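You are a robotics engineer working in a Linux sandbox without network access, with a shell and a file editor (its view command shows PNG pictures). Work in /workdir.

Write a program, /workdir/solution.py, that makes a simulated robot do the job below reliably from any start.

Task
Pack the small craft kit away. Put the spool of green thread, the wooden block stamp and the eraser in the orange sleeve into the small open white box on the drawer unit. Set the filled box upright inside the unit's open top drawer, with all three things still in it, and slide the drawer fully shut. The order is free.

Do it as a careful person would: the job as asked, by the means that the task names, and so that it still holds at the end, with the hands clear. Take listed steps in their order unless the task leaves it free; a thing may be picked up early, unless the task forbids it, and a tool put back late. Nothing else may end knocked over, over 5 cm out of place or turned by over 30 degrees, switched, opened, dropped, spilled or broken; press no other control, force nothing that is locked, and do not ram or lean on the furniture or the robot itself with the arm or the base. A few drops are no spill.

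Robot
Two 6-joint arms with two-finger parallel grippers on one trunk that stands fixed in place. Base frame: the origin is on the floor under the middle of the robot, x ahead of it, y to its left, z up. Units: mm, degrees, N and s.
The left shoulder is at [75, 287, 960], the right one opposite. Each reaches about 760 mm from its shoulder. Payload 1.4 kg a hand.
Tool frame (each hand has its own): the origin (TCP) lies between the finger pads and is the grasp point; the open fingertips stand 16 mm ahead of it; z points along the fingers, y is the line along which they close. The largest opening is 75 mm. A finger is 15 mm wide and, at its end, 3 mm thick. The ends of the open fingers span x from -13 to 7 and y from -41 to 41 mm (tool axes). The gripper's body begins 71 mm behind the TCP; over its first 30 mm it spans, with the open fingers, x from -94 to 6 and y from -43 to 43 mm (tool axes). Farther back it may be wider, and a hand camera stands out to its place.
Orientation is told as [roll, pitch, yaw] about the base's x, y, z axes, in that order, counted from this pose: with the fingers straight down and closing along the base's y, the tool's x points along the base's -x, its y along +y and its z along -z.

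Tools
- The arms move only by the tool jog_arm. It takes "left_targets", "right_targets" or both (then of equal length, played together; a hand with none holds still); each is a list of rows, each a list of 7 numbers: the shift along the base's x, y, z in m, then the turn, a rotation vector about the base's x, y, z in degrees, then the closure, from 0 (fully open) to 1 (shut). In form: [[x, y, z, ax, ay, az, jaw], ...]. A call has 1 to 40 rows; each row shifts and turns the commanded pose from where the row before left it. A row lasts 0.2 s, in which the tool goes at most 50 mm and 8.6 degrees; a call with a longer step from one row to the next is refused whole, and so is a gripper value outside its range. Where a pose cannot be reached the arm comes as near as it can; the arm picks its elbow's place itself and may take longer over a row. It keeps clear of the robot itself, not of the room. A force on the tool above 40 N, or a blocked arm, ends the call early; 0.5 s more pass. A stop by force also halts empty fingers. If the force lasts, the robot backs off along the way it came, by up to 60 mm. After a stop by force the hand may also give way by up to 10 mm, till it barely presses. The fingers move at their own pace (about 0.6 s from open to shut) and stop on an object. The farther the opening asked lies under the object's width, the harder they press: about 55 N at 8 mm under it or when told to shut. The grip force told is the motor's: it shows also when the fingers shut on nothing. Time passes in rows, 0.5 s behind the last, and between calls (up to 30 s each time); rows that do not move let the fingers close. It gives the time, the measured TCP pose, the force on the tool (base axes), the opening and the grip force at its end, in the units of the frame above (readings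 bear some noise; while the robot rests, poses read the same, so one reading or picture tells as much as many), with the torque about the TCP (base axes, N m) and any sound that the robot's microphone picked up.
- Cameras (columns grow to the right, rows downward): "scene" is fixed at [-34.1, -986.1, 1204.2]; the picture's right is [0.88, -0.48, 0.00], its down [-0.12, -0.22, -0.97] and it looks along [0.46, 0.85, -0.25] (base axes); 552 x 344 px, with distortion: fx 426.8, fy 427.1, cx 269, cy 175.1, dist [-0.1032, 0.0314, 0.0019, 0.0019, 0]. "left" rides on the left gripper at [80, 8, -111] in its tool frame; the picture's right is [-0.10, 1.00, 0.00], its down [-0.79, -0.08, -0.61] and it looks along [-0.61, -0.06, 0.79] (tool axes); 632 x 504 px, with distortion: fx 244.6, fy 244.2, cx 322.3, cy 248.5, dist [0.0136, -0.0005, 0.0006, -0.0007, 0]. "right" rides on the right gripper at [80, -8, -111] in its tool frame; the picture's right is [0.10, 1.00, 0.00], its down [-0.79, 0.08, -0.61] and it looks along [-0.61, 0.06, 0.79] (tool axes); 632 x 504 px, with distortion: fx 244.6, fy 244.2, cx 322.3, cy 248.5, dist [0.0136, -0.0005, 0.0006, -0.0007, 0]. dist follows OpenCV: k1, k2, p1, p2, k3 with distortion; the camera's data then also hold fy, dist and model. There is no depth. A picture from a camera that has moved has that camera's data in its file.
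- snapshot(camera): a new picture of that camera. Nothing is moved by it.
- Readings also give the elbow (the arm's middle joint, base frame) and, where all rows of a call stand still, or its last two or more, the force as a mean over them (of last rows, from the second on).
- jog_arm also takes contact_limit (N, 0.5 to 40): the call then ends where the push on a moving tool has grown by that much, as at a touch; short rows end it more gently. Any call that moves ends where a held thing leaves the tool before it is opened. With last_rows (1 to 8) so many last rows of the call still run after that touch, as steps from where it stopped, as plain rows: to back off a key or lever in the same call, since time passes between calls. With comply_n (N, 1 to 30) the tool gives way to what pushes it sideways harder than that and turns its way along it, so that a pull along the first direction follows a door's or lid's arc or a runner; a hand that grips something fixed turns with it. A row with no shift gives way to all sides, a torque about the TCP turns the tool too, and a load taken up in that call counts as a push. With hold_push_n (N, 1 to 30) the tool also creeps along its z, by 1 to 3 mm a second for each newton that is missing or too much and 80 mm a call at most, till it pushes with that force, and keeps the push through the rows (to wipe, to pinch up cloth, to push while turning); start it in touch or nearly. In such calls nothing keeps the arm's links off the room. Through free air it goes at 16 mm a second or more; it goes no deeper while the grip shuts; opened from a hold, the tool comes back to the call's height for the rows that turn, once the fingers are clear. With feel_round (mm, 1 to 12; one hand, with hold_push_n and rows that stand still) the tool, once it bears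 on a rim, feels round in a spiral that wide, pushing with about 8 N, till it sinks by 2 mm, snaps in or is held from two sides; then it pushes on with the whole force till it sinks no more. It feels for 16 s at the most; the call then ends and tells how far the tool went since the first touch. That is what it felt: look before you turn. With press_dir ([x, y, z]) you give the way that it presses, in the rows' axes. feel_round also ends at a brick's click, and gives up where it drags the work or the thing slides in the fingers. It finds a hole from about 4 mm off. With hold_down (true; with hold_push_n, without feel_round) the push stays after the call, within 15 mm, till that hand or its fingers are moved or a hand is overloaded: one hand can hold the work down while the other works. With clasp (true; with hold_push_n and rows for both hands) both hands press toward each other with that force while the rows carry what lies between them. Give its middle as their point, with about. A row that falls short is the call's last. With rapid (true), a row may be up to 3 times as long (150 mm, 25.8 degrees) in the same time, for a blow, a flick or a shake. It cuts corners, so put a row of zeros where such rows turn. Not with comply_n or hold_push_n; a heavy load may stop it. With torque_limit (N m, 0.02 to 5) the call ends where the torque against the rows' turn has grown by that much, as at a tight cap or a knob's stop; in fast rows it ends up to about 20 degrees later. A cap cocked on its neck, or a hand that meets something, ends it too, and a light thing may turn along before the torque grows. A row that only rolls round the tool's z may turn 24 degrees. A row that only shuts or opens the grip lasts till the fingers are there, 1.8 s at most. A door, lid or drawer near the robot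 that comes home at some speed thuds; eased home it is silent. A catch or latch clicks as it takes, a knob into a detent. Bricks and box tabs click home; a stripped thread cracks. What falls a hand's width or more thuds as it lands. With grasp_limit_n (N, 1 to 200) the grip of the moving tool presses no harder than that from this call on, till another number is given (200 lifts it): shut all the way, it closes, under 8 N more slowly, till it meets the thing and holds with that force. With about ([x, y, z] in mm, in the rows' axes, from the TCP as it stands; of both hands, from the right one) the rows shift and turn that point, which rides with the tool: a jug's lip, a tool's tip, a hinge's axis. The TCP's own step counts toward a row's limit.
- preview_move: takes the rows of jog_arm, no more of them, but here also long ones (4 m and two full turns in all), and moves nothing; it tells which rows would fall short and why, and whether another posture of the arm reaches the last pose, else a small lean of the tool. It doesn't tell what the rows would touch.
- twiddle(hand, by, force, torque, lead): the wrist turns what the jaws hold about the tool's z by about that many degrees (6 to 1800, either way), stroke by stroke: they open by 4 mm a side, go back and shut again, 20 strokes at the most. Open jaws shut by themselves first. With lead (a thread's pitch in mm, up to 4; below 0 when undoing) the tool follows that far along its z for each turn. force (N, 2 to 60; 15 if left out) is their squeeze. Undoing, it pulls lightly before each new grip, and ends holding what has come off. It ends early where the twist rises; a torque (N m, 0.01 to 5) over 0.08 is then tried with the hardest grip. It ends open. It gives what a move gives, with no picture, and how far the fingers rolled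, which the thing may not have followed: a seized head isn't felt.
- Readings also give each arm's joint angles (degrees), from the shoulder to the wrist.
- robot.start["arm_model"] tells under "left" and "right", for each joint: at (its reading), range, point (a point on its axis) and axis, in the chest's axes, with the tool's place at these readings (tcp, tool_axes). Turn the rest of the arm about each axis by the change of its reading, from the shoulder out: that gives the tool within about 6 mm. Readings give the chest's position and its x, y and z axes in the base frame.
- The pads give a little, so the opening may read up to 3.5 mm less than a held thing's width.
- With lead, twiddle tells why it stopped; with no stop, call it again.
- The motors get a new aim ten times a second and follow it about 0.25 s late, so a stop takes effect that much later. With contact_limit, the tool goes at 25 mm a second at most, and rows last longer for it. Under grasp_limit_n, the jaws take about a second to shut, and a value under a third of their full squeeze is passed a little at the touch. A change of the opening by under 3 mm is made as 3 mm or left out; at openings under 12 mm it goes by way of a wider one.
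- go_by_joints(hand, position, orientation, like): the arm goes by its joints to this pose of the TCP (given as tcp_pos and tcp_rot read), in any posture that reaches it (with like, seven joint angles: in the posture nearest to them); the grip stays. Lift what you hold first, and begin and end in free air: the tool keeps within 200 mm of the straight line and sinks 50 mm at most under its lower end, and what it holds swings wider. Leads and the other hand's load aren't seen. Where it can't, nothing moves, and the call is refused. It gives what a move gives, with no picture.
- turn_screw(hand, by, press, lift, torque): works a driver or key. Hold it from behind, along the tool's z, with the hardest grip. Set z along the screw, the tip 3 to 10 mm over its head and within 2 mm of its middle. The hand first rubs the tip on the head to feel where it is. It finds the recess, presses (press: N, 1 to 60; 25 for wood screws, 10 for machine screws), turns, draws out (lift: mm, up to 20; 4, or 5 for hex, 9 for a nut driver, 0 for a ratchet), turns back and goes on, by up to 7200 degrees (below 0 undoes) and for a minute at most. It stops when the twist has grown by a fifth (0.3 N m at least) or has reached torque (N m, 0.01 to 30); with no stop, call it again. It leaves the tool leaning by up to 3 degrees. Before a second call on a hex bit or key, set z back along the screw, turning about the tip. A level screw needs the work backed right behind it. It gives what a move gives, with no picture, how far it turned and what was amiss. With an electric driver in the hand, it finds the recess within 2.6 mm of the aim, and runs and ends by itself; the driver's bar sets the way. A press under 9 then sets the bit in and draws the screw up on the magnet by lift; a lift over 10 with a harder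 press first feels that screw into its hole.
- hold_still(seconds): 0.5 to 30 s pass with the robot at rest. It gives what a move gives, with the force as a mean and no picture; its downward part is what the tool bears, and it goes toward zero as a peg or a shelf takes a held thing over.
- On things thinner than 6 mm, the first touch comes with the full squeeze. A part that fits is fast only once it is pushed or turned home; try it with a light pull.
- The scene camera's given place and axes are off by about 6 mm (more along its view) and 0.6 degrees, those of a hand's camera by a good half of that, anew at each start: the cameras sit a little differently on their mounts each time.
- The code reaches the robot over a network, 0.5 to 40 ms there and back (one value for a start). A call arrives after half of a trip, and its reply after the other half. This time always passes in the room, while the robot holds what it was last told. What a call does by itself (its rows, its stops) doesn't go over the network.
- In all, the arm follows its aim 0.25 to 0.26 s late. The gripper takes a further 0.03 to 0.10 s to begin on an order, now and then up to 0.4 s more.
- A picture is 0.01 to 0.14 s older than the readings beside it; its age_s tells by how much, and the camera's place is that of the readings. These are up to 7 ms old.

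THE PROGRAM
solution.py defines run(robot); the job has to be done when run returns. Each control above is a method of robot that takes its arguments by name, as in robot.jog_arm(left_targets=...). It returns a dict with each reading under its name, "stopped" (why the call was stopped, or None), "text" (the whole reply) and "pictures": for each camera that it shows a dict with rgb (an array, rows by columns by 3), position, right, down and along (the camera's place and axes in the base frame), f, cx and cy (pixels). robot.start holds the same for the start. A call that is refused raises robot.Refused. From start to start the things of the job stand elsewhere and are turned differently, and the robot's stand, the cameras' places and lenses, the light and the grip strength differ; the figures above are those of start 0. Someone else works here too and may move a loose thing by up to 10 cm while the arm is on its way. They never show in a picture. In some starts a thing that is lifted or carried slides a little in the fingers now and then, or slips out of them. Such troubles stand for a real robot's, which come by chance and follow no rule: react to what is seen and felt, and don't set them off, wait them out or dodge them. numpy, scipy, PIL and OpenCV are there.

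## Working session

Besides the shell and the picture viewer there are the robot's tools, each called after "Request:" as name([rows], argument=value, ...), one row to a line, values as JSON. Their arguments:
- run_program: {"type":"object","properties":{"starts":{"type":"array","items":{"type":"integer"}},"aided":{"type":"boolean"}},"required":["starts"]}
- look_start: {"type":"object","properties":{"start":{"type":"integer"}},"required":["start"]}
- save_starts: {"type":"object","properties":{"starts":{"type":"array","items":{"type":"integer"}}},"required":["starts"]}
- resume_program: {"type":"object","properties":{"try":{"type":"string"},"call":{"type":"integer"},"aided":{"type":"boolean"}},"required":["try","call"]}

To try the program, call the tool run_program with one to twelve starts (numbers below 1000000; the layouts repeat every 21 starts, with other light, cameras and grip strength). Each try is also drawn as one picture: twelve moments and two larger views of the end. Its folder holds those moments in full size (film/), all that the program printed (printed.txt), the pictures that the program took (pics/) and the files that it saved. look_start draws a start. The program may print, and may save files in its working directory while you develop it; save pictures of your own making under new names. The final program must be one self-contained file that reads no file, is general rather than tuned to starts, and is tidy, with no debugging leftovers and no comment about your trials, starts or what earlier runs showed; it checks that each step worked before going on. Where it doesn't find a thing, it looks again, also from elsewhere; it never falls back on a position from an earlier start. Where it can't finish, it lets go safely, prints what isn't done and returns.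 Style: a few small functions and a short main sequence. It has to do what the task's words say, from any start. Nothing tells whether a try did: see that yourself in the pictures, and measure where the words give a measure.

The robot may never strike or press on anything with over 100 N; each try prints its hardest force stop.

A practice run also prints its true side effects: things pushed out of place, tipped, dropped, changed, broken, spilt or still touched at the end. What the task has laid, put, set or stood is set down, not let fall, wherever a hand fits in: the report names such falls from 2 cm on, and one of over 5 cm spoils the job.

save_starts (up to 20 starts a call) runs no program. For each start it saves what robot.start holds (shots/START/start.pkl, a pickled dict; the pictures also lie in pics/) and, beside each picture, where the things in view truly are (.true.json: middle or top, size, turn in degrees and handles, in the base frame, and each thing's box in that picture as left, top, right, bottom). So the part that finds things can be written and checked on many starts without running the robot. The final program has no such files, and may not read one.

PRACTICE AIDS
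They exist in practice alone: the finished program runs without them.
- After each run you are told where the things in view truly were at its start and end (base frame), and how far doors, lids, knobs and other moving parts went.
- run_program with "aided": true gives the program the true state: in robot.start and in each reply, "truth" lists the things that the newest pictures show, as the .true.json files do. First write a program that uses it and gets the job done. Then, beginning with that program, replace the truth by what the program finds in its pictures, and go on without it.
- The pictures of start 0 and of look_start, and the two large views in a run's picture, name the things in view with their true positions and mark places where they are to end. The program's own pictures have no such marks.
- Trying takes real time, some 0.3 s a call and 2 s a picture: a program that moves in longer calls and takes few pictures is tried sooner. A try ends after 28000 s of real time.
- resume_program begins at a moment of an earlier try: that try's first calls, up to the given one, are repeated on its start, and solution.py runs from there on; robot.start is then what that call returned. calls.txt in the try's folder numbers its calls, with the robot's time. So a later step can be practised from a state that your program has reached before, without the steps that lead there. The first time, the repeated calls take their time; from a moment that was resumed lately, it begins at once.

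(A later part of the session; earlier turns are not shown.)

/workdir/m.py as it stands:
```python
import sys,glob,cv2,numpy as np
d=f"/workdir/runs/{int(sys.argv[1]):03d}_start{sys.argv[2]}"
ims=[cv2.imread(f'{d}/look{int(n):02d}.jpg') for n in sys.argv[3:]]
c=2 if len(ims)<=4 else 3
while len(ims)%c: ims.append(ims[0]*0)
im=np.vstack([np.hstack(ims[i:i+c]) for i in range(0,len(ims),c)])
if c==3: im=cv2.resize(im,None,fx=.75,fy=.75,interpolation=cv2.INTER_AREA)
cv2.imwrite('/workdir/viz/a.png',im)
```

```bash
cd /workdir && python sm.py 27
```

```text
027_start211 
  2|box>wer l t55 w3 g-1 c14 
  7|sta>box r t30 w32 g0 c4 
  13|spo>box r t45 w28 g-0 c5 
  18|era>box l t45 w22 g-1 c10 !#160 heard: click <26|The kit is packed away.> [ 283| 255] 
027_start214 
  3|box>wer r t50 w3 g-1 c12 
  8|sta>box r t35 w32 g-7 c8 
  13|era>rer l t50 w22 g-2 c10 
  18|spo>box r t45 w28 g-0 c9 
  23|era>box l t25 w22 g0 c9 <25|Starting afresh: the eraser lies elsewhere now> 
  26|era>box l t50 w22 g-2 c10 !#209 heard: click <37|The kit is packed away.> [ 366| 307] 
027_start217 L1:corr[-13.9, -1.0, 7.7] 
  1|box>wer r t55 w3 g-3 c18 L4:boxe(2,-0,10 y1) 
  6|sta>rer r t65 w32 g-4 c10 
  11|era>rer l t60 w22 g-1 c10 L12:corr[-13.7, -2.1, 3.5] !#78 stopped in row 2 (left hand): the force on the tool passed i <13|Starting afresh: the left arm stopped: stopped in row 2 (left hand): the force on the tool passed its limit at 40 N (the readings are from after the stop); the commanded pose is now the measured one> 
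  14|era>rer l t50 w22 g-4 c10 
  19|spo>box r t55 w28 g-1 c9 
  24|sta>rer l t55 w32 g-3 c10 
  29|era>rer l t55 w22 g-1 c10 
  34|era>box l t45 w22 g-2 c6 <37|Starting afresh: no room for the eraser> 
  39|sta>box l t35 w32 g-2 c3 <42|Starting afresh: no room for the stamp> 
  45|sta>box l t35 w32 g-6 c3 <48|Starting afresh: no room for the stamp> 
  51|box>rer r t50 w3 g-2 c27 
  56|box>wer r t55 w3 g-1 c17 
  61|era>box r t65 w62 g-14 c3 
  66|box>rer r t60 w3 g-3 c33 
  71|box>wer r t55 w3 g-7 c15 <76|Starting afresh: no way to pack the stamp> <77|Starting afresh: no way to pack the stamp> <78|Starting afresh: no way to pack the stamp> <79|Starting afresh: no way to pack the stamp> <80|Starting afresh: no way to pack the stamp> <81|Starting afresh: no way to pack the stamp> <82|Starting afresh: no way to pack the stamp> <83|Starting afresh: no way to pack the stamp> <84|Starting afresh: no way to pack the stamp> <85|Starting afresh: no way to pack the stamp> <86|Starting afresh: no way to pack the stamp> <86|Stopped: too many attempts> <86|Not done: the filled box is not in the drawer; the drawer is not shut> [ 802| 677] 
027_start222 
  2|DRAG box 
  5|DRAG spool L6:corr[4.9, -13.2, -10.6] L7:corr[4.1, 1.3, -12.3] 
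  9|box>wer l t55 w3 g-1 c17 L12:boxe(3,-0,10 y0) L13:boxe(1,-1,12 y-0) 
  14|era>rer r t50 w22 g-3 c10 
  19|spo>box r t45 w28 g-5 c3 L20:erae(18,3,0 y-0),spoe(19,1,0 y0),corr[-6.2, -4.4, -13.5] <20|Starting afresh: the spool lies elsewhere now> !#136 stopped in row 2 (right hand): the force on the tool passed  <20|Starting afresh: the right arm stopped: stopped in row 2 (right hand): the force on the tool passed its limit at 40 N (the readings are from after the stop); the commanded pose is now the measured one> L21:corr[3.0, -1.6, 21.5] 
  22|sta>box r t30 w32 g-1 c7 
  27|spo>box r t55 w28 g-1 c4 L28:corr[-4.7, 3.4, -16.2] L30:era?,corr[0.5, -1.0, 15.6] L31:era? L32:era? L33:era? 
  36|era>box r t35 w22 g-0 c10 L37:corr[-11.7, -0.8, -15.3] L39:corr[8.2, -0.5, 14.3] !#269 heard: click <44|The kit is packed away.> [ 448| 378] 
027_start235 L2:corr[-5.6, 14.0, -8.7] 
  3|box>wer r t50 w3 g-1 c26 
  8|sta>box r t35 w32 g-7 c7 !#61 stopped in row 2 (right hand): the force on the tool passed  <9|Starting afresh: the right arm stopped: stopped in row 2 (right hand): the force on the tool passed its limit at 40 N (the readings are from after the stop); the commanded pose is now the measured one> 
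  11|sta>box r t25 w54 g-3 c5 
  16|era>rer l t50 w22 g-2 c10 
  21|era>box l t25 w22 g0 c6 
  26|spo>box r t45 w28 g-0 c9 !#231 heard: click <37|The kit is packed away.> [ 382| 322] 
027_start238 
  2|box>wer r t55 w3 g-3 c14 
  7|sta>rer r t65 w32 g-4 c10 <8|Starting afresh: the stamp lies elsewhere now> 
  10|DRAG stamp 
  13|DRAG stamp 
  13|era>rer l t40 w22 g-0 c10 
  19|DRAG stamp 
  19|spo>box r t55 w28 g-2 c9 
  24|DRAG stamp 
  27|DRAG stamp 
  30|DRAG stamp 
  33|DRAG stamp 
  36|DRAG stamp 
  39|DRAG stamp <40|Starting afresh: something is in the right hand's way> 
  41|DRAG stamp 
  44|DRAG stamp 
  47|DRAG stamp 
  50|DRAG stamp 
  53|DRAG stamp 
  56|DRAG stamp 
  59|DRAG stamp 
  62|DRAG stamp 
  65|DRAG stamp 
  68|DRAG stamp 
  71|DRAG stamp <73|Starting afresh: something is in the right hand's way> 
  74|DRAG stamp 
  77|DRAG stamp 
  80|DRAG stamp 
  83|DRAG stamp <86|Stopped: too many attempts> <86|Not done: the filled box is not in the drawer; the drawer is not shut> [ 1008| 642]
027_start243 L1:corr[-4.8, 22.9, -4.5] 
  1|DRAG box 
  4|DRAG spool L5:corr[-3.4, 12.4, -10.4] 
  8|box>wer l t55 w3 g-2 c17 
  13|sta>box r t30 w32 g-1 c7 
  18|spo>box r t50 w28 g-1 c5 L21:spoe(-9,-13,-7 y0) L22:spoe(6,-10,-2 y0),corr[15.9, 2.6, 6.3] 
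  23|era>box r t50 w22 g-3 c8 L24:corr[-16.9, -3.8, -22.8] !#163 stopped in row 2 (right hand): the force on the tool passed  <24|Starting afresh: the right arm stopped: stopped in row 2 (right hand): the force on the tool passed its limit at 40 N (the readings are from after the stop); the commanded pose is now the measured one> 
  25|era>rer r t65 w22 g-2 c10 L26:corr[3.4, 2.7, -12.8] 
  30|era>box r t25 w22 g0 c9 L34:erae(-6,-10,5 y-1) L35:erae(6,10,-31 y-1),box?,sta?,spo? L36:box?,sta?,spo? L37:box?,sta?,spo? L38:box?,sta?,spo? L39:box?,sta?,spo? L40:box?,sta?,spo? L41:erae(10,7,-28 y0),corr[2.7, -6.1, 12.4] L42:erae(10,8,-28 y-1) L43:erae(9,7,-28 y-1) !#280 heard: click <45|The kit is packed away.> [ 467| 377] 
027_start259 L1:era? 
  4|box>wer r t55 w3 g-3 c22 
  9|sta>rer r t65 w32 g-4 c10 
  14|era>rer l t60 w22 g-1 c10 !#94 stopped in row 2 (left hand): the force on the tool passed i <15|Starting afresh: the left arm stopped: stopped in row 2 (left hand): the force on the tool passed its limit at 40 N (the readings are from after the stop); the commanded pose is now the measured one> 
  16|era>rer l t50 w22 g-4 c10 
  21|sta>box l t45 w32 g-6 c4 
  26|spo>rer r t65 w28 g-1 c23 
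  31|era>box r t60 w22 g-5 c10 
  36|spo>rer l t50 w28 g-1 c25 <37|Starting afresh: the spool lies elsewhere now> 
  39|spo>rer l t65 w28 g-2 c26 
  44|spo>box l t35 w28 g-3 c14 !#312 heard: click <52|The kit is packed away.> [ 516| 438] 
```

```bash
cd /workdir && f() { grep -n "#$2 jog" -B$3 -A1 runs/027_start$1/log.txt | cut -d']' -f2- | cut -c1-175 | sed 's/  */ /g'; echo; }; f 217 78 9; f 235 61 9; f 243 163 8; f 222 136 9; python m.py 27 217 12 13; cp viz/a.png viz/b.png; python m.py 27 243 24 25 34 35 36 41
```

```text
 #68 jog l n19 d[ 281.9 -233.2 -45.1] r51 -> [573. 52. 976.] F[ 3. -2.2 0.4] gap 75.0 
 LOOK 12 l (-58,83,200 t45 h-27) corr[-13.7 -2.1 3.5 0.9 -1.4 -0.7] box-[0 -1 0](-136,45,-109 y90)e(-3,-3,0 y1) sta+[8 10 10](42,115,14 y32)e(1,0,1 y-0) era+[9 9 6](53,
 #71 jog l n3 d[0. 0. 0.] r0 -> [572.8 51.3 975.8] F[-6.3 2.9 -1.9] gap 50.1 
 #72 jog l n12 d[ 105.7 113. -106.9] r36 -> [677.8 160.5 868.7] F[3.8 0.1 1.1] gap 50.1 
 LOOK 13 l (44,191,94 t60 h4) corr[-3. -0.2 1. 0.3 0.5 -0.2] box-[0 -1 0](-136,45,-109 y90)e(-3,-3,0 y1) sta+[7 10 10](42,114,14 y32)e(1,-1,1 y-0) era+[7 9 10](55,189,6 y
 #75 jog l n1 d[ 1.7 -5.5 -2.5] r0 -> [680.2 158.3 866. ] F[-7.6 3. -0.2] gap 50.1 
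 #76 jog l n6 d[ 2. 3.1 -54.2] r1 -> [684.2 158.9 818.7] F[-5. 1.2 3.6] gap 50.1 
 #77 jog l n1 d[-2.5 -3.4 -5. ] r0 -> [681.5 157.6 812.4] F[-7.7 2.7 1.9] gap 50.1 
 lower to (49,188,38 t60 h5) left [ 1.1 0.7 1.1 -0. 0.1 -0.2]
 #78 jog l n2 d[ 3.9 2.1 -20.8] r1 -> [680.5 159. 792.1] F[ 1.8 -1.2 0.4] gap 50.1 stopped in row 2 (left hand): the force on the tool passed its limit at 40 N (the rea
 lower to (49,188,13 t60 h5) left [ 2. -0.7 -3.6 -0. -0.6 -0. ]

 #52 jog r n40 d[ 155.9 -139.5 -2.1] r146 -> [ 582.2 -152.3 866.9] F[-3.8 -2. -0.3] gap 75.0 
 #53 jog r n7 d[ 26.8 -24.5 -10.3] r25 -> [ 608. -177.9 857.4] F[-13. -4. -0.6] gap 75.0 
 #54 jog r n1 d[ 3.9 -0.9 0.6] r1 -> [ 613.4 -176.8 858. ] F[-9.5 -3.3 -1. ] gap 75.0 
 LOOK 9 r (30,-149,74 t35 h-51) corr[-5.8 2.6 -3.5 0.2 -0. 0.3] box-[0 -1 0](-111,45,-108 y119)e(1,3,1 y-0) sta+[9 10 10](36,-148,14 y100)e(1,-1,1 y0) era-[0 -1 0](150,128
 #57 jog r n1 d[-0.3 -7. 13.8] r0 -> [ 613.1 -186.8 865.6] F[ 9.2 4.1 -1.3] gap 75.0 
 #58 jog r n3 d[ 7.9 6.2 -39.2] r1 -> [ 620.2 -183.6 828.4] F[-4.1 -1.5 1.2] gap 75.0 
 #59 jog r n1 d[ -5.2 -0.8 -14.4] r2 -> [ 616.7 -183.8 818.8] F[-3.2 -0.7 0.6] gap 75.0 
 lower to (36,-156,41 t35 h-52) left [ 1.8 0.3 6.5 0.1 -0.5 0. ]
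 #60 jog r n1 d[ 3.6 -1.2 13.2] r1 -> [ 619.4 -183.4 829.8] F[-9.7 -3.5 0.5] gap 75.0 
 #61 jog r n2 d[ -2.6 1. -38.9] r1 -> [ 617.9 -183.9 802.4] F[9.5 4. 1.6] gap 75.0 stopped in row 2 (right hand): the force on the tool passed its limit at 40 N (the re
 lower to (36,-156,16 t35 h-52) left [ 0.6 0.4 -2.1 -0.1 -0.1 -0. ]

 #155 jog r n2 d[-11.8 -2.2 -16.1] r4 -> [605.2 56.9 832.4] F[ 9.7 4. -0.6] gap 50.3 
 LOOK 24 r (17,74,33 t45 h63) corr[-16.9 -3.8 -22.8 -0.1 4.5 -2.2] box-[0 -1 0](-109,-48,-109 y75)e(-0,-1,0 y1) sta-[0 -1 0](-98,-31,-114 y99)e(1,0,-0 y-1) era+[7 6 9](51
 #158 jog r n5 d[26.6 4.2 48. ] r10 -> [629.5 61.8 870.9] F[11.1 5.8 -0.5] gap 50.3 
 #159 jog r n4 d[ -3.9 7.3 -48.7] r2 -> [628.3 65.6 823.9] F[13.5 6.1 -2.2] gap 50.3 
 lower to (48,86,40 t50 h65) left [ 8.3 2.6 13.8 -0. -0.9 -0.4]
 #160 jog r n2 d[ 7. -4.1 27.6] r2 -> [634.1 64.7 856.5] F[12.4 6.6 -0.8] gap 50.3 
 #161 jog r n2 d[ -7.9 4.3 -36.1] r2 -> [625.4 65.3 812.8] F[13.2 6.2 -1.7] gap 50.3 
 #162 jog r n3 d[11.7 -3. 42.1] r3 -> [631.8 63.1 852.3] F[-12. -6.3 -1.3] gap 50.3 
 #163 jog r n4 d[ -2.9 7.7 -53.4] r1 -> [619.2 59.4 817.6] F[10.3 5.4 -3.2] gap 50.3 stopped in row 2 (right hand): the force on the tool passed its limit at 40 N (the r
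 lower to (48,86,15 t50 h65) left [17.4 8.9 -4.9 1.7 -4.5 0.1]

 #127 jog r n3 d[0. 0. 0.] r0 -> [612.5 -49.3 814.3] F[-1.4 0.5 1.5] gap 40.9 
 #128 jog r n4 d[ 3.2 1.3 84.2] r1 -> [611.7 -50.3 879.5] F[ 3.4 2.2 -2.2] gap 40.9 
 LOOK 19 r (35,-24,81 t51 h32) corr[ 0.1 0.2 -1.6 0.2 0. 0.1] box-[0 -1 0](-112,-45,-109 y75)e(-5,4,0 y-1) sta+[8 9 5](27,-118,13 y150)e(2,-2,0 y0) era+[7 9 10](42,-19,6 
 CARRY spool in_box right from (132,-64,36 t45 h6) w28 gap56 g-5 to (-122,-9,-92 t45 h125) v-10 c3
 #131 jog r n3 d[0. 0. 0.] r0 -> [612.2 -50.8 880.2] F[ 2.3 0.4 -0.7] gap 55.8 
 #132 jog r n8 d[ 90.8 -45.1 -19.9] r27 -> [706.4 -91.7 884. ] F[-17.9 -5.4 0. ] gap 55.8 
 #133 jog r n1 d[-2.1 0.3 -8.8] r2 -> [702.9 -92.9 869.8] F[-14.8 -4.9 0.2] gap 55.8 
 LOOK 20 r (120,-70,58 t42 h6) corr[ -6.2 -4.4 -13.5 -1. 2.1 -0.3] box-[0 -1 0](-112,-45,-109 y75)e(-5,4,0 y-1) sta+[6 9 3](29,-117,13 y150)e(4,-1,0 y-0) era+[6 9 10](57
 PRINT Starting afresh: the spool lies elsewhere now
 #136 jog r n2 d[-5.1 -0.5 45.8] r2 -> [690.1 -96.2 842.9] F[-4.3 -0.9 -2. ] gap 55.8 stopped in row 2 (right hand): the force on the tool passed its limit at 40 N (the read
 PRINT Starting afresh: the right arm stopped: stopped in row 2 (right hand): the force on the tool passed its limit at 40 N (the readings are from after the stop); the comman
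```

View /workdir/viz/a.png

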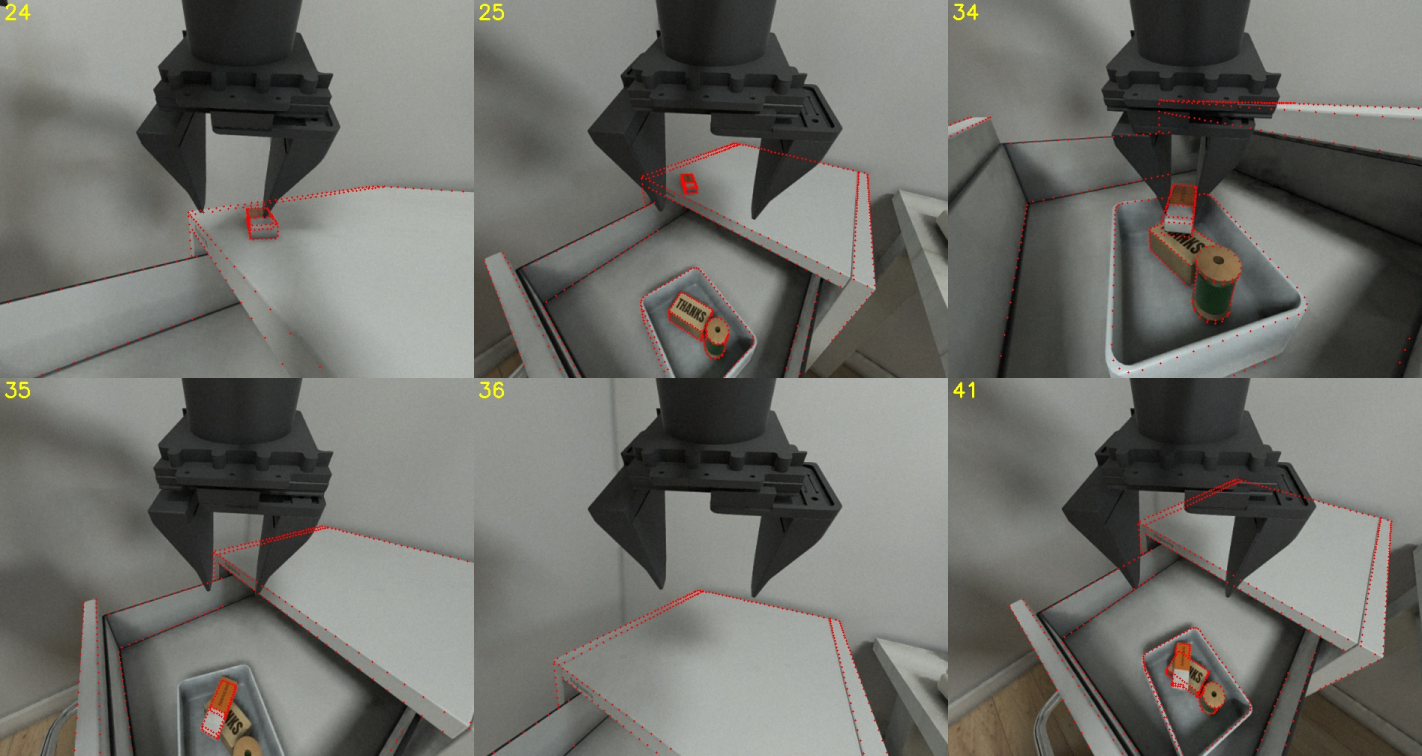

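```bash
cd /workdir && wc -l parts/*.py && cat parts/p6_task.py
```

```text
  225 parts/p1_shapes.py
  194 parts/p2_vision.py
  277 parts/p3_arm.py
  256 parts/p4_kit.py
  290 parts/p5_plan.py
  320 parts/p6_task.py
 1562 total


# ---------------------------------------------------------------- handling

def take_turn(kit, arm):
    """Move the other arm out of the way, and let this one get its bearings before its first task."""
    for other in kit.arms:
        if other is not arm:
            other.park()
    kit.busy = arm
    if arm.sighted_at is None:
        look_at(kit, (130, 0, 0), 400, 38, [arm])


def look_at(kit, point, distance, steep, arms=None):
    view = best_view(kit, arms or kit.arms, np.array(point), distance, steep)
    if view is not None:
        arm, pose = view
        if arms is None:
            take_turn(kit, arm)
        arm.rise()
        arm.open(75)
        arm.travel(pose, 15)
        return kit.look(arm), arm.pose @ arm.mount


def survey(kit):
    """Look closely at each thing whose pose is rough, and from one side after another for missing ones."""
    views = [((130, 0, 0), 330, 38), ((200, 110, 0), 260, 40), ((200, -110, 0), 260, 40), ((60, 120, 0), 240, 25),
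             ((60, -120, 0), 240, 25), ((-110, 0, DRAWER_FLOOR), 330, 5), ((300, 0, 0), 300, 50)]
    if kit.box.pose is not None:
        views.insert(1, (kit.box.pose[:3, 3], 230, 0))
    for _ in range(20):
        rough = next((thing for thing in kit.things if thing.pose is not None and thing.doubt == ROUGH), None)
        if rough is not None:
            if look_at(kit, rough.pose[:3, 3], 250, 20) and not rough.seen and rough.inside is None:
                kit.shift(rough, None)
            elif rough.doubt == ROUGH:
                rough.doubt = 4
        elif kit.missing() and views:
            look_at(kit, *views.pop(0))
    if kit.box.pose is None:
        raise Trouble("the box is not in sight")


def descend(arm, pose):
    """Go down to a pose from above it, with a halt on the way to take out the soft arm's drift."""
    top = arm.raised(pose)
    arm.settle(top, 4, 2)
    for stage in [level(z=25) @ pose] * int(top[2, 3] > pose[2, 3] + 35) + [pose]:
        arm.lower(stage)
        arm.settle(stage, 3)


def home_in(kit, arm, pose, aim, short):
    """Bring the hand to just short of a pose, which aim tells anew after each look."""
    for _ in range(5):
        arm.travel(pose)
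        for high in True, False:
            kit.look(arm)
            pose, last = aim(), pose
            if np.linalg.norm((pose - last)[:3, 3]) + 40 * np.linalg.norm((pose - last)[:3, 1]) > 16:
                break
            if high:
                descend(arm, level(z=short) @ pose)
            else:
                arm.settle(level(z=short) @ pose)
        else:
            return pose
    raise Trouble("the hand's aim keeps changing")


def drift(kit, thing, before):
    """The shift and turn of a thing from where it was seen before, which have to be small."""
    if thing.pose is None:
        raise Trouble(f"the {thing.name} is not where it was")
    turn = bearing((thing.pose @ inverse(before))[:3, 0])
    if thing is kit.spool and abs(thing.pose[2, 2]) > .7:
        turn = 0
    shift, tipped = np.linalg.norm((thing.pose - before)[:3, 3]), abs(thing.height() - thing.height(before)) > 3
    if shift > 12 or abs(turn) > 12 or tipped:
        raise Trouble(f"the {thing.name} lies elsewhere now")
    return level(*thing.pose[:3, 3], turn) @ level(*-before[:3, 3])


def pick_up(kit, thing, grasp):
    arm, before = grasp.arm, thing.pose
    kit.tried.append(grasp.tool)
    take_turn(kit, arm)
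    arm.rise()
    arm.open(grasp.gap)
    home_in(kit, arm, grasp.tool, lambda: drift(kit, thing, before) @ grasp.tool, 0)
    held = drift(kit, thing, before) @ grasp.tool @ grasp.grip
    arm.open(0)
    if not .4 * grasp.width < arm.gap < grasp.width + 5:
        arm.open(grasp.gap)
        raise Trouble(f"the fingers missed the {thing.name}")
    arm.load, arm.grip, arm.taken_at = thing, inverse(arm.pose) @ held, arm.pose
    arm.rise()


def release(kit, arm, room):
    kit.shift(arm.load, arm.load_set_down())
    arm.load = None
    arm.open(arm.gap + 2 * np.clip(room, 4.5, 14))
    arm.rise()


def carry(kit, thing, move, where):
    """Keep as near to the planned move as the grip and the places allow when they are seen afresh."""
    arm, frame = move.grasp.arm, kit.box if where is in_box else kit.unit
    planned = inverse(frame.pose) @ move.tool

    def aim():
        nonlocal move, planned
        if arm.gap < EMPTY or kit.box.pose is None:
            raise Trouble(f"the {thing.name} is gone from the hand or the box from its place")
        grasp = move.grasp._replace(grip=inverse(arm.pose) @ arm.load_set_down())
        poses, merit = where(kit, thing)
        off = np.linalg.norm((poses @ inverse(grasp.grip) - frame.pose @ planned)[:, :3], axis=1)
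        moves = placings(kit, thing, grasp, poses, merit - off @ (0, 12, 0, .3), 400, 5)
        if not moves:
            raise Trouble(f"no room for the {thing.name}")
        move = max(moves, key=lambda other: other.value)
        planned = inverse(frame.pose) @ move.tool
        return move.tool

    pick_up(kit, thing, move.grasp)
    pose = home_in(kit, arm, move.tool, aim, 13)
    arm.touch_down(level(z=2) @ pose, max(20 - (pose @ move.grasp.grip - move.place)[2, 3], 8))
    release(kit, arm, move.clear + 1)
    kit.shift(thing, move.place)
    thing.doubt = 4
    kit.look(arm)


def drag(kit, thing):
    """Draw a thing that is too far away to be grasped toward the robot with the fingertips."""
    plan, before = best_drag(kit, thing), thing.pose
    if plan is None:
        return False
    arm, pose, way = plan
    take_turn(kit, arm)
    arm.rise()
    arm.open(0)
    pose = home_in(kit, arm, pose, lambda: level(*(drift(kit, thing, before) @ before - before)[:3, 3]) @ pose, 14)
    arm.lower(pose)
    pose = level(z=-PRESS * (thing is not kit.box)) @ pose
    arm.go([level(*way * k) @ pose for k in np.linspace(0, 1, 12)], 6)
    kit.shift(thing, level(*way) @ thing.pose)
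    thing.doubt = ROUGH
    look_at(kit, thing.pose[:3, 3], 260, 35)
    return True


def let_go(kit):
    """Put back what a hand still holds, doubt where the things are, and raise the hands."""
    for arm in kit.arms:
        if arm.load is not None:
            thing = arm.load
            arm.rest()
            lost = arm.gap < EMPTY
            if not lost:
                try:
                    arm.travel(arm.taken_at)
                    kit.look(arm)
                    arm.touch_down(arm.taken_at, np.inf)
                except Trouble as trouble:
                    print("In putting back:", trouble)
                    lost = True
            release(kit, arm, 8)
            if lost:
                kit.shift(thing, None)
                kit.fallen.append(thing)
        arm.rise()
    for thing in [kit.box] + kit.loose():
        thing.doubt = ROUGH


# ---------------------------------------------------------------- the job

FAR = 500                            # from the arms to the top's front edge: beyond it the hand has to lie too flat


def bring(kit, thing, where):
    """Carry a thing to the best of these places. Tells whether there was one, other than where it is."""
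    moves = all_moves(kit, thing, where)
    if moves and np.linalg.norm((moves[0].place - thing.pose)[:3]) > 25:
        carry(kit, thing, moves[0], where)
        return True
    return False


def out_of_reach(kit, thing):
    return not any(grasps(kit, arm, thing, kit.things) for arm in kit.arms)


def remedies(kit, moves, loss):
    """What may make packing easier. Where the hand fits badly into the box on the top, it is filled in the drawer."""
    fetch = [(item, nearer) for item in moves if not moves[item] or moves[item][0].value < -8]
    if kit.stowed():
        return fetch + [(kit.box, nearer)] * (not any(moves.values()))
    if max(arm.foot[0] for arm in kit.arms) < -FAR:
        return [(kit.box, in_drawer), (kit.box, nearer)] + fetch
    return [(kit.box, nearer)] + fetch + [(kit.box, in_drawer)] * int(loss > 8)


def pack_one(kit, tried):
    """Put one more item in the box, or else bring the box or an item to where that is easier."""
    for thing in [kit.box] + kit.loose():
        if out_of_reach(kit, thing) and drag(kit, thing):
            return
    moves = {item: all_moves(kit, item, in_box) for item in kit.loose()}
    item, move, value = next_packing(kit, moves)
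    loss = -6 * len(moves) - 2 - value
    for thing, where in remedies(kit, moves, loss) if loss > 0 else []:
        remedy = (thing, where, kit.stowed(), len(moves))
        if remedy not in tried and bring(kit, thing, where):
            tried.append(remedy)
            return
    if item is not None:
        carry(kit, item, move, in_box)
    elif not any(drag(kit, thing) for thing in moves if thing.pose[0, 3] > DRAG + 30):
        raise Trouble("no way to pack the " + ", ".join(thing.name for thing in moves))


def stow_box(kit):
    if not (bring(kit, kit.box, in_drawer) or bring(kit, kit.box, nearer) or drag(kit, kit.box)):
        raise Trouble("no way to carry the box")


def lay_again(kit, thing):
    """Take up a thing that slipped from the fingers and fell into its place, and set it down properly."""
    where, landed = (in_drawer, kit.stowed()) if thing is kit.box else (in_box, thing in kit.packed())
    moves = all_moves(kit, thing, where) if landed else []
    if moves:
        carry(kit, thing, moves[0], where)


def pack(kit, tried):
    """One step toward a filled box in the drawer. Tells whether that is reached."""
    take_turn(kit, kit.busy or kit.near_arm(kit.box))
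    survey(kit)
    if not kit.loose():
        look_at(kit, kit.box.pose[:3, 3], 230, 0)
        for item in kit.packed():
            if not item.seen:
                kit.shift(item, None)
        survey(kit)
    if kit.fallen:
        lay_again(kit, kit.fallen.pop())
    elif kit.loose():
        pack_one(kit, tried)
    elif not kit.stowed():
        stow_box(kit)
    else:
        return True
    return False


def shut_drawer(kit):
    """Push the drawer in as far as one pose of the hand allows. Tells whether it is then shut."""
    push, before = best_push(kit), kit.drawer.pose[0, 3]
    if push is None:
        raise Trouble("no way to push the drawer")
    arm, pose, way = push
    start = level(-PUSH_START) @ pose
    take_turn(kit, arm)
    arm.rise()
    arm.open(0)
    home_in(kit, arm, start, lambda: start, 0)
    stalls, arm.clicked = 0, False
    arm.go([level(x) @ pose for x in np.arange(0, way - 10, 10)], 12)
    while before + way > -1 and stalls < (1 if arm.clicked else 5) and (arm.pose - pose)[0, 3] < way + 20:
        reached = (arm.pose - pose)[0, 3]
        arm.follow([level(reached + (5 if arm.clicked else 12)) @ pose], 4, contact_limit=20)
        stalls += (arm.pose - pose)[0, 3] < reached + 3
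    front = min(before + (arm.pose - pose)[0, 3], 0)
    kit.drawer.pose = level(front)
    if kit.box.pose is not None:
        kit.shift(kit.box, level(front - before) @ kit.box.pose)
    arm.settle(level(-35) @ arm.pose, 12)
    if arm.clicked and front > -15:
        return True
    view = look_at(kit, (front, 0, -22), 280, 15)
    if view is not None:
        kit.drawer.pose = level(min(-kit.find_opening(*view, np.arange(0, 340, 2)), front))
    return kit.drawer.pose[0, 3] > -7


def persist(kit, step, tries, *args):
    """Repeat a step until it tells that its aim is reached, starting afresh after any trouble."""
    troubled = False
    for _ in range(tries):
        try:
            if troubled:
                let_go(kit)
            troubled = False
            if step(kit, *args):
                return
        except (Trouble, kit.robot.Refused) as trouble:
            print("Starting afresh:", trouble)
            troubled = True
    let_go(kit)
    raise Trouble("too many attempts")


def run(robot):
    kit, todo = Kit(robot), ["the filled box is not in the drawer", "the drawer is not shut"]
    try:
        persist(kit, Kit.find_unit, 5)
        persist(kit, pack, 26, [])
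        todo[:1] = [f"the {name} was not seen in the box" for name in kit.missing()]
        persist(kit, shut_drawer, 5)
        todo.pop()
        for arm in kit.arms:
            arm.park()
    except (Trouble, robot.Refused) as trouble:
        print("Stopped:", trouble)
    print("Not done: " + "; ".join(todo) if todo else "The kit is packed away.")
```

```bash
cd /workdir && cat parts/p5*.py
```

```text
# ---------------------------------------------------------------- planning

TIPS = np.array([(5, 0, 16), (-5, 0, 16), (7, 0, 13)])
ROOMY = 9                            # more clearance than this gains nothing
PUSH_START = 12                      # how far before the drawer's front a push begins
PRESS, DRAG = 12, 65                 # how far below a thing's top the fingers aim to drag it, and for how far
ROLLS = (0, 45, -45, 90, -90)        # of the shut fingers when they push or drag
Grasp = namedtuple("Grasp", "value arm tool grip width gap")
Move = namedtuple("Move", "value clear grasp tool place")


def clearance(poses, balls, bodies, floor=-np.inf, sunk=ROOMY):
    """How far balls carried at these poses stay from the bodies. The floor counts as sunk."""
    out = np.full(len(poses), 50.)
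    for body in bodies:
        local = np.float32(inverse(body.pose) @ poses)
        points = local[:, :3, :3] @ np.float32(balls[:, :3].T) + local[:, :3, 3:]
        for low, high in body.shape.blocks:
            if body.pose[2, 2] > .99 and body.pose[2, 3] + high[2] < floor + 2:
                low, high = low - (0, 0, sunk), high - (0, 0, sunk)
            away = abs(points - np.float32((low + high) / 2)[:, None]) - np.float32((high - low) / 2)[:, None]
            out = np.minimum(out, (away.max(1) - np.float32(balls[:, 3])).min(1))
    return out


def solid(thing):
    return Body(thing.name, Shape(1, [-thing.size / 2, thing.size / 2]), thing.pose)


def padded(arm, gap):
    """The hand's balls, with more margin round the parts that are far from the fingertips."""
    balls = hand_balls(gap, arm.side)
    balls[:, 3] += 6 * (balls[:, 3] > 0)
    return balls


def reach_value(arm, poses, stretch=0):
    """Minus infinity where the arm cannot go to a pose and above it; else more for an easier pose."""
    slack = arm.slack(poses) + stretch
    keep = slack > 0
    above = arm.raised(poses[keep], hand_balls(30, arm.side)[::3])
    slack[keep] = np.minimum(slack[keep], arm.slack(above) + 16 + stretch)
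    return np.where(slack > 0, .2 * np.minimum(slack, 15), -np.inf)


def holds(kit, thing):
    """Ways to pinch a thing: the middle of its upper edge, the closing direction, width and length."""
    top = thing.pose[:3, 3] + (0, 0, thing.height() / 2)
    axes = np.argsort(abs(thing.pose[2, :3]))[:2]
    if thing is kit.spool and 2 not in axes:
        return [(top, angle, 28, 0) for angle in range(0, 180, 12)]
    ways = [(thing.pose[:3, k], thing.size[k], thing.size[other]) for k, other in zip(axes, axes[::-1])]
    if thing is kit.box:
        return [(top + s * way * (width / 2 - 1.5), bearing(way), 3, length)
                for way, width, length in ways for s in (1, -1)]
    return [(top, bearing(way), width, length) for way, width, length in ways]


def grasp_clearance(kit, arm, thing, tools, gap, ignore=()):
    balls = padded(arm, gap)
    between = (*PINCH, 0) + np.outer(np.linspace(-gap, gap, 11) / 2, (0, 1, 0, 0))
    clear = clearance(tools, np.r_[balls, between], kit.placed(thing, *ignore) + kit.room, thing.bottom())
    if thing is kit.box:
        return np.minimum(clear, clearance(tools, balls, [thing]))
    return clear if kit.box in ignore else np.minimum(clear, clearance(tools, balls[balls[:, 3] > 0], [solid(kit.box)]))


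def grasps(kit, arm, thing, ignore=()):
    """A varied choice of good grasps. Fingers that close askew turn the thing square to them."""
    found = {}
    for top, closing, width, length in holds(kit, thing):
        span = max(length / 2 - 15, 0)
        skews = (0, 14, -14, 28, -28)[:1 if not length or width > 45 else 3 if thing is kit.box else 5]
        offsets = np.linspace(-span, span, 2 * int(span / 12 + .5) + 1)
        heading, tilt, offset, depth, skew = grid(closing + np.array([90, -90]), np.arange(-20, 66, 5),
                                                  offsets, (15, 10), skews)
        pinch = top + level(yaw=heading)[:, :3, 0] * offset[:, None] - np.outer(depth, UP)
        tools = hand(heading + skew, tilt)
        tools[:, :3, 3] = pinch - tools[:, :3, :3] @ PINCH
        tools[:, 2, 3] += np.maximum(thing.bottom() + .5 - moved(tools, TIPS)[..., 2].min(1), 0)
        value = reach_value(arm, tools) - .07 * abs(offset) - .03 * abs(tilt - 25) + .3 * depth \
            - .16 * abs(skew) - .25 * max(width - 40, 0)
        for tried in kit.tried:
            value -= 4 * np.exp(-(np.linalg.norm((tools - tried)[:, :3] * (2, 2, 2, .04), axis=(1, 2))) ** 2)
        keep = np.flatnonzero(np.isfinite(value))
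        keep = keep[np.argsort(-value[keep])[:500]]
        for play in (28, 16):
            gaps = np.minimum(width + play + .8 * abs(skew), 75)
            for gap in np.unique(gaps[keep]):
                part = keep[gaps[keep] == gap]
                for k, clear in zip(part, grasp_clearance(kit, arm, thing, tools[part], gap, ignore)):
                    key = (round((heading[k] + skew[k]) % 360 / 24), tilt[k] // 10, np.sign(offset[k]), *np.round(top))
                    worth = value[k] + min(clear, ROOMY) + .06 * play - 18
                    if clear > 3 and (key not in found or worth > found[key].value):
                        square = turn_about(pinch[k], (0, 0, skew[k])) @ thing.pose
                        found[key] = Grasp(worth, arm, tools[k], inverse(tools[k]) @ square, width, gap)
    return sorted(found.values(), key=lambda grasp: -grasp.value)[:24]


def resting(thing):
    """The thing's present way of resting, as a pose over the origin with its length along x."""
    pose = squared(thing.pose, np.zeros(3))
    length = max(pose[:3, :3].T * thing.size[:, None], key=lambda way: np.hypot(*way[:2]))
    return level(z=thing.height(pose) / 2, yaw=-bearing(length)) @ rigid(pose[:3, :3], (0, 0, 0))


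def spots(kit, thing, frame, xs, ys, turns, margin):
    """Poses of a thing on a grid of a level frame that keep a margin from all else, and how much more."""
    x, y, yaw = grid(xs, ys, turns)
    poses = frame @ level(x, y, 0, yaw) @ resting(thing)
    clear = clearance(poses, thing_balls(thing, np.eye(4)), kit.placed(*kit.with_contents(thing)), frame[2, 3], 100)
    return poses[clear > margin], clear[clear > margin] - margin


def in_box(kit, thing):
    """Places in the box, with their merits: on its floor, squarely on a flat item, or else anyhow on one."""
    floor, half = kit.box.pose @ level(z=BOX_FLOOR - BOX_RIM / 2), resting(thing)[2, 3]
    anywhere = np.arange(-42, 43, 6), np.arange(-24, 25, 6), np.arange(0, 360, 15)
    poses, clear = spots(kit, thing, floor, *anywhere, 4)
    places = [(poses, np.minimum(clear - 4, 0) + .03 * abs((inverse(floor) @ poses)[:, 0, 3]))]
    for below in [item for item in kit.packed() if item not in (thing, kit.spool)]:
        height = below.bottom() + below.height() - floor[2, 3]
        if BOX_FLOOR + height + 2 * half < BOX_RIM + 1:
            on = level(*below.pose[:2, 3], floor[2, 3] + height, bearing(below.pose[:3, 0]))
            poses, clear = spots(kit, thing, on, (-4, 0, 4), (0,), np.arange(0, 360, 10), 4)
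            places.append((poses, np.minimum(clear - 4, 0) - 1 - 3 * abs((inverse(on) @ poses)[:, 1, 0])))
        if BOX_FLOOR + height + half < BOX_RIM - 5:
            poses, clear = spots(kit, thing, level(z=height) @ floor, *anywhere, 4)
            aside = np.linalg.norm((poses - below.pose)[:, :2, 3], axis=1)
            places.append((poses, np.minimum(clear - 4, 0) - 8 - .012 * height * aside))
    return [np.concatenate(part) for part in zip(*places)]


def in_drawer(kit, thing):
    xs, ys = np.arange(80, -kit.drawer.pose[0, 3] - 50, 12), np.arange(-90, 91, 15)
    poses, clear = spots(kit, thing, kit.drawer.pose @ level(z=DRAWER_FLOOR), xs, ys, np.arange(0, 360, 15), 12)
    return poses, .4 * np.minimum(clear - 20, 0)


def nearer(kit, thing):
    """Free places on the top, the better the nearer to the arms and the less in the way of other grasps."""
    edge = max(thing.size.max() / 2 + 8, 40)
    poses, clear = spots(kit, thing, np.eye(4), np.arange(edge, 230, 20), np.linspace(edge - 192, 192 - edge, 15),
                         np.arange(0, 360, 30), 12)
    arms = [kit.near_arm(t) for t in ([kit.box] if thing is not kit.box else kit.loose() or [thing])]
    ways = np.array([poses[:, :2, 3] - arm.foot[:2] for arm in arms])
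    askew = abs(np.sin(np.radians(bearing(ways) - bearing(poses[:, :2, 0])))).mean(0) * (thing is not kit.spool)
    merit = .2 * np.minimum(clear - 25, 0) - .08 * np.maximum(np.linalg.norm(ways, axis=2).max(0) - 520, 0) - 4 * askew
    for item in kit.loose() if thing is kit.box else ():
        choice = [g for arm in kit.arms for g in grasps(kit, arm, item, [thing])[:12]]
        if choice:
            merit += np.max([np.where(room_beside(thing, poses, g.tool, padded(g.arm, g.gap)) > 8, g.value, -25)
                             for g in choice], 0)
    return poses, merit


def room_beside(thing, poses, tool, balls):
    """The clearance between balls at a tool's pose and a thing, at each of its poses."""
    low = balls[:, :3] @ tool[2, :3] + tool[2, 3] - balls[:, 3] < 65
    return clearance(thing.pose @ inverse(poses) @ tool, balls[low], [solid(thing)])


def placings(kit, thing, grasp, poses, merit, most, stretch=0):
    """The moves that set a thing down at these places, or as far into the box as the hand fits."""
    tools = poses @ inverse(grasp.grip)
    merit = merit + reach_value(grasp.arm, tools, stretch) + grasp.value - ROOMY - 3
    keep = np.argsort(-merit - RNG.uniform(0, 6, len(merit)))[:min(most, np.isfinite(merit).sum())]
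    floors, moves = np.round(poses[keep, 2, 3] - thing.height(poses[keep]) / 2), []
    others, balls = kit.placed(*kit.with_contents(thing)) + kit.room, padded(grasp.arm, grasp.width + 6)
    for floor in np.unique(floors):
        part = keep[floors == floor]
        for short in (0, 6, 12, 24, 36):
            lifted = level(z=short) @ tools[part]
            clears = clearance(lifted, balls, others, floor)
            moves += [Move(merit[k] + min(clear, ROOMY) - .5 * short - 15 * (short > 15), clear, grasp, tool, poses[k])
                      for k, tool, clear in zip(part, lifted, clears) if clear > 2]
            if floor != round(kit.box.bottom() + BOX_FLOOR) or clears.max() > ROOMY:
                break
    return moves


def all_moves(kit, thing, where):
    """The ways to take a thing to one of the places, the best first and one for each place."""
    choice, best = [g for arm in kit.arms for g in grasps(kit, arm, thing)], {}
    places = where(kit, thing) if choice else None
    for most in (200, 1500):
        for move in (m for grasp in choice for m in placings(kit, thing, grasp, *places, most)):
            key = (*np.round(move.place[:3, 3]), round(bearing(move.tool[:3, 1]) / 20))
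            if key not in best or move.value > best[key].value:
                best[key] = move
        if any(move.value > -12 for move in best.values()):
            break
    return sorted(best.values(), key=lambda move: -move.value)


def next_packing(kit, moves):
    """Of all items' moves into the box, the one that also leaves the best moves for the others."""
    best, best_value = (None, None), -np.inf
    for item in [item for item in moves if moves[item]]:
        firsts = moves[item][:400]
        poses, value = np.array([m.place for m in firsts]), np.array([m.value for m in firsts])
        for other in [other for other in moves if other is not item]:
            after = np.full(len(poses), -25.)
            if moves[other] and other is kit.eraser and kit.stamp not in kit.packed():     # it can go on the stamp
                after[:] = min(moves[other][0].grasp.value - (3 if item is kit.stamp else 6), -1)
            for later in moves[other][:60] + moves[other][60::max(len(moves[other]) // 90, 1)]:
                balls = np.r_[padded(later.grasp.arm, later.grasp.width + 6), thing_balls(other, later.grasp.grip)]
                clear = room_beside(item, poses, later.tool, balls)
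                cramped = np.minimum(clear - min(later.clear, ROOMY), 0)
                after = np.maximum(after, np.where(clear > 3, later.value + cramped, -25))
            value += after
        if value.max() > best_value:
            best, best_value = (item, firsts[value.argmax()]), value.max()
    return *best, best_value


def best_view(kit, arms, point, distance, steep):
    """An arm and a pose from which its camera sees a point well."""
    turn, tilt, far = grid(np.arange(-45, 46, 15), np.arange(-5, 56, 5), distance * np.array([.85, 1, 1.15]))
    sights = LENS + np.outer(far, (-.2, 0, .98))
    patches = np.tile(point + 20 * np.r_[np.eye(3), -np.eye(3)[:2]], (len(far), 1, 1))
    views = []
    for arm in arms:
        poses = hand(bearing(point - arm.foot) + turn, tilt)
        poses[:, :3, 3] = point - (poses[:, :3, :3] @ sights[..., None])[..., 0]
        poses = arm.raised(poses)
        value = reach_value(arm, poses) - .15 * abs(tilt - steep) - .05 * abs(turn) - .02 * abs(far - distance)
        for body in kit.placed(*kit.items):
            frame = inverse(body.pose)
            value -= 3 * hidden(moved(frame, patches), moved(frame @ poses, LENS[None])[:, 0], body.shape.blocks).sum(1)
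        value[clearance(poses, padded(arm, 75), kit.placed() + kit.room) < 10] = -np.inf
        views.append((value.max() + 3 * (arm is kit.busy), arm, poses[value.argmax()]))
    value, arm, pose = max(views, key=lambda view: view[0])
    return (arm, pose) if np.isfinite(value) else None


def touching(points, heading, tilt, roll):
    """Poses that bring the middle of the shut fingertips to these points."""
    poses = hand(heading, tilt, roll=roll)
    poses[:, :3, 3] = points - poses[:, :3, :3] @ (0, 0, 16)
    return poses


def best_drag(kit, thing):
    """An arm, a pose of its shut fingertips in the box or as far over an item as can be, and the way to pull."""
    arm = kit.near_arm(thing)
    outward = level(yaw=bearing(thing.pose[:3, 3] - arm.foot))[:3, 0]
    turn, tilt, roll, offset = grid(np.arange(-15, 16, 5), np.arange(40, 89, 3), ROLLS, np.arange(-44, 45, 3))
    points = thing.pose[:3, 3] + np.outer(offset, outward) + (0, 0, thing.height() / 2 - PRESS * (thing is kit.box))
    poses = touching(points, bearing(outward) + turn, tilt, roll)
    poses[:, 2, 3] += points[:, 2] - moved(poses, np.r_[finger_points(0, 1), finger_points(0, -1)])[..., 2].min(1)
    far_edge = 14 if thing is kit.spool else (thing.size / 2 / (abs(outward @ thing.pose[:3, :3]) + 1e-6)).min()
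    best_offset = 0 if thing is kit.box else far_edge + 10
    value = reach_value(arm, poses) - .4 * abs(offset - best_offset) - .05 * (abs(turn) + tilt)
    keep, balls = np.flatnonzero(np.isfinite(value) & (offset > 8 - far_edge)), padded(arm, 0)
    clear = np.min([clearance(level(*-way * outward) @ poses[keep], balls, kit.placed(thing) + kit.room, 0, 5)
                    for way in np.linspace(0, DRAG, 4)], 0)
    if thing is kit.box:
        clear = np.minimum(clear, clearance(poses[keep], balls, [thing]))
    keep, value = keep[clear > 2], (value[keep] + .3 * np.minimum(clear, ROOMY))[clear > 2]
    return (arm, poses[keep[value.argmax()]], -DRAG * outward) if len(keep) else None


def best_push(kit):
    """An arm, a pose of its shut fingers at the drawer's front, and how far it can push from there."""
    front, best, best_value = kit.drawer.pose[0, 3], None, -np.inf
    heading, tilt, roll, y = grid(np.arange(-90, 91, 10), np.arange(-20, 66, 7), ROLLS, np.arange(-120, 121, 30))
    poses = touching(np.c_[0 * y + front, y, 0 * y - 45], heading, tilt, roll)
    fingers = moved(poses, np.r_[finger_points(0, 1), finger_points(0, -1)])
    sloping = np.where(fingers[..., 2] < -18, fingers[..., 0], -np.inf).max(1) - front
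    poses[:, 0, 3] -= sloping
    for arm in kit.arms:
        balls, start = hand_balls(0, arm.side), level(-PUSH_START) @ poses
        value = reach_value(arm, start) + 4 * poses[:, 0, 2] - .3 * sloping
        value -= .01 * (abs(y) + abs(roll) + np.hypot(*arm.foot[:2]))
        keep = np.flatnonzero(np.isfinite(value) & (sloping < 20))
        room = clearance(start[keep], balls, [kit.unit, kit.drawer] + kit.room)
        value[keep] += np.minimum(room, 12) + .3 * np.minimum(clearance(start[keep], balls, kit.room), 25)
        keep = keep[room > 3]
        keep = keep[clearance(poses[keep], balls[balls[:, 2] < -35], [kit.drawer]) > 4]
        for way in np.linspace(0, -front, 5)[1:]:
            ends = level(way) @ poses[keep]
            clear = clearance(ends, balls[balls[:, 2] < -10], [kit.unit] + kit.room)
            good = (clear > 4) & (arm.slack(level(25) @ ends) > 0)
            worth = .03 * way + 12 * (way == -front) + value[keep] + .5 * np.minimum(clear, 12)
            keep, worth = keep[good], worth[good]
            if len(keep) and worth.max() > best_value:
                best, best_value = (arm, poses[keep[worth.argmax()]], way), worth.max()
    return best
```

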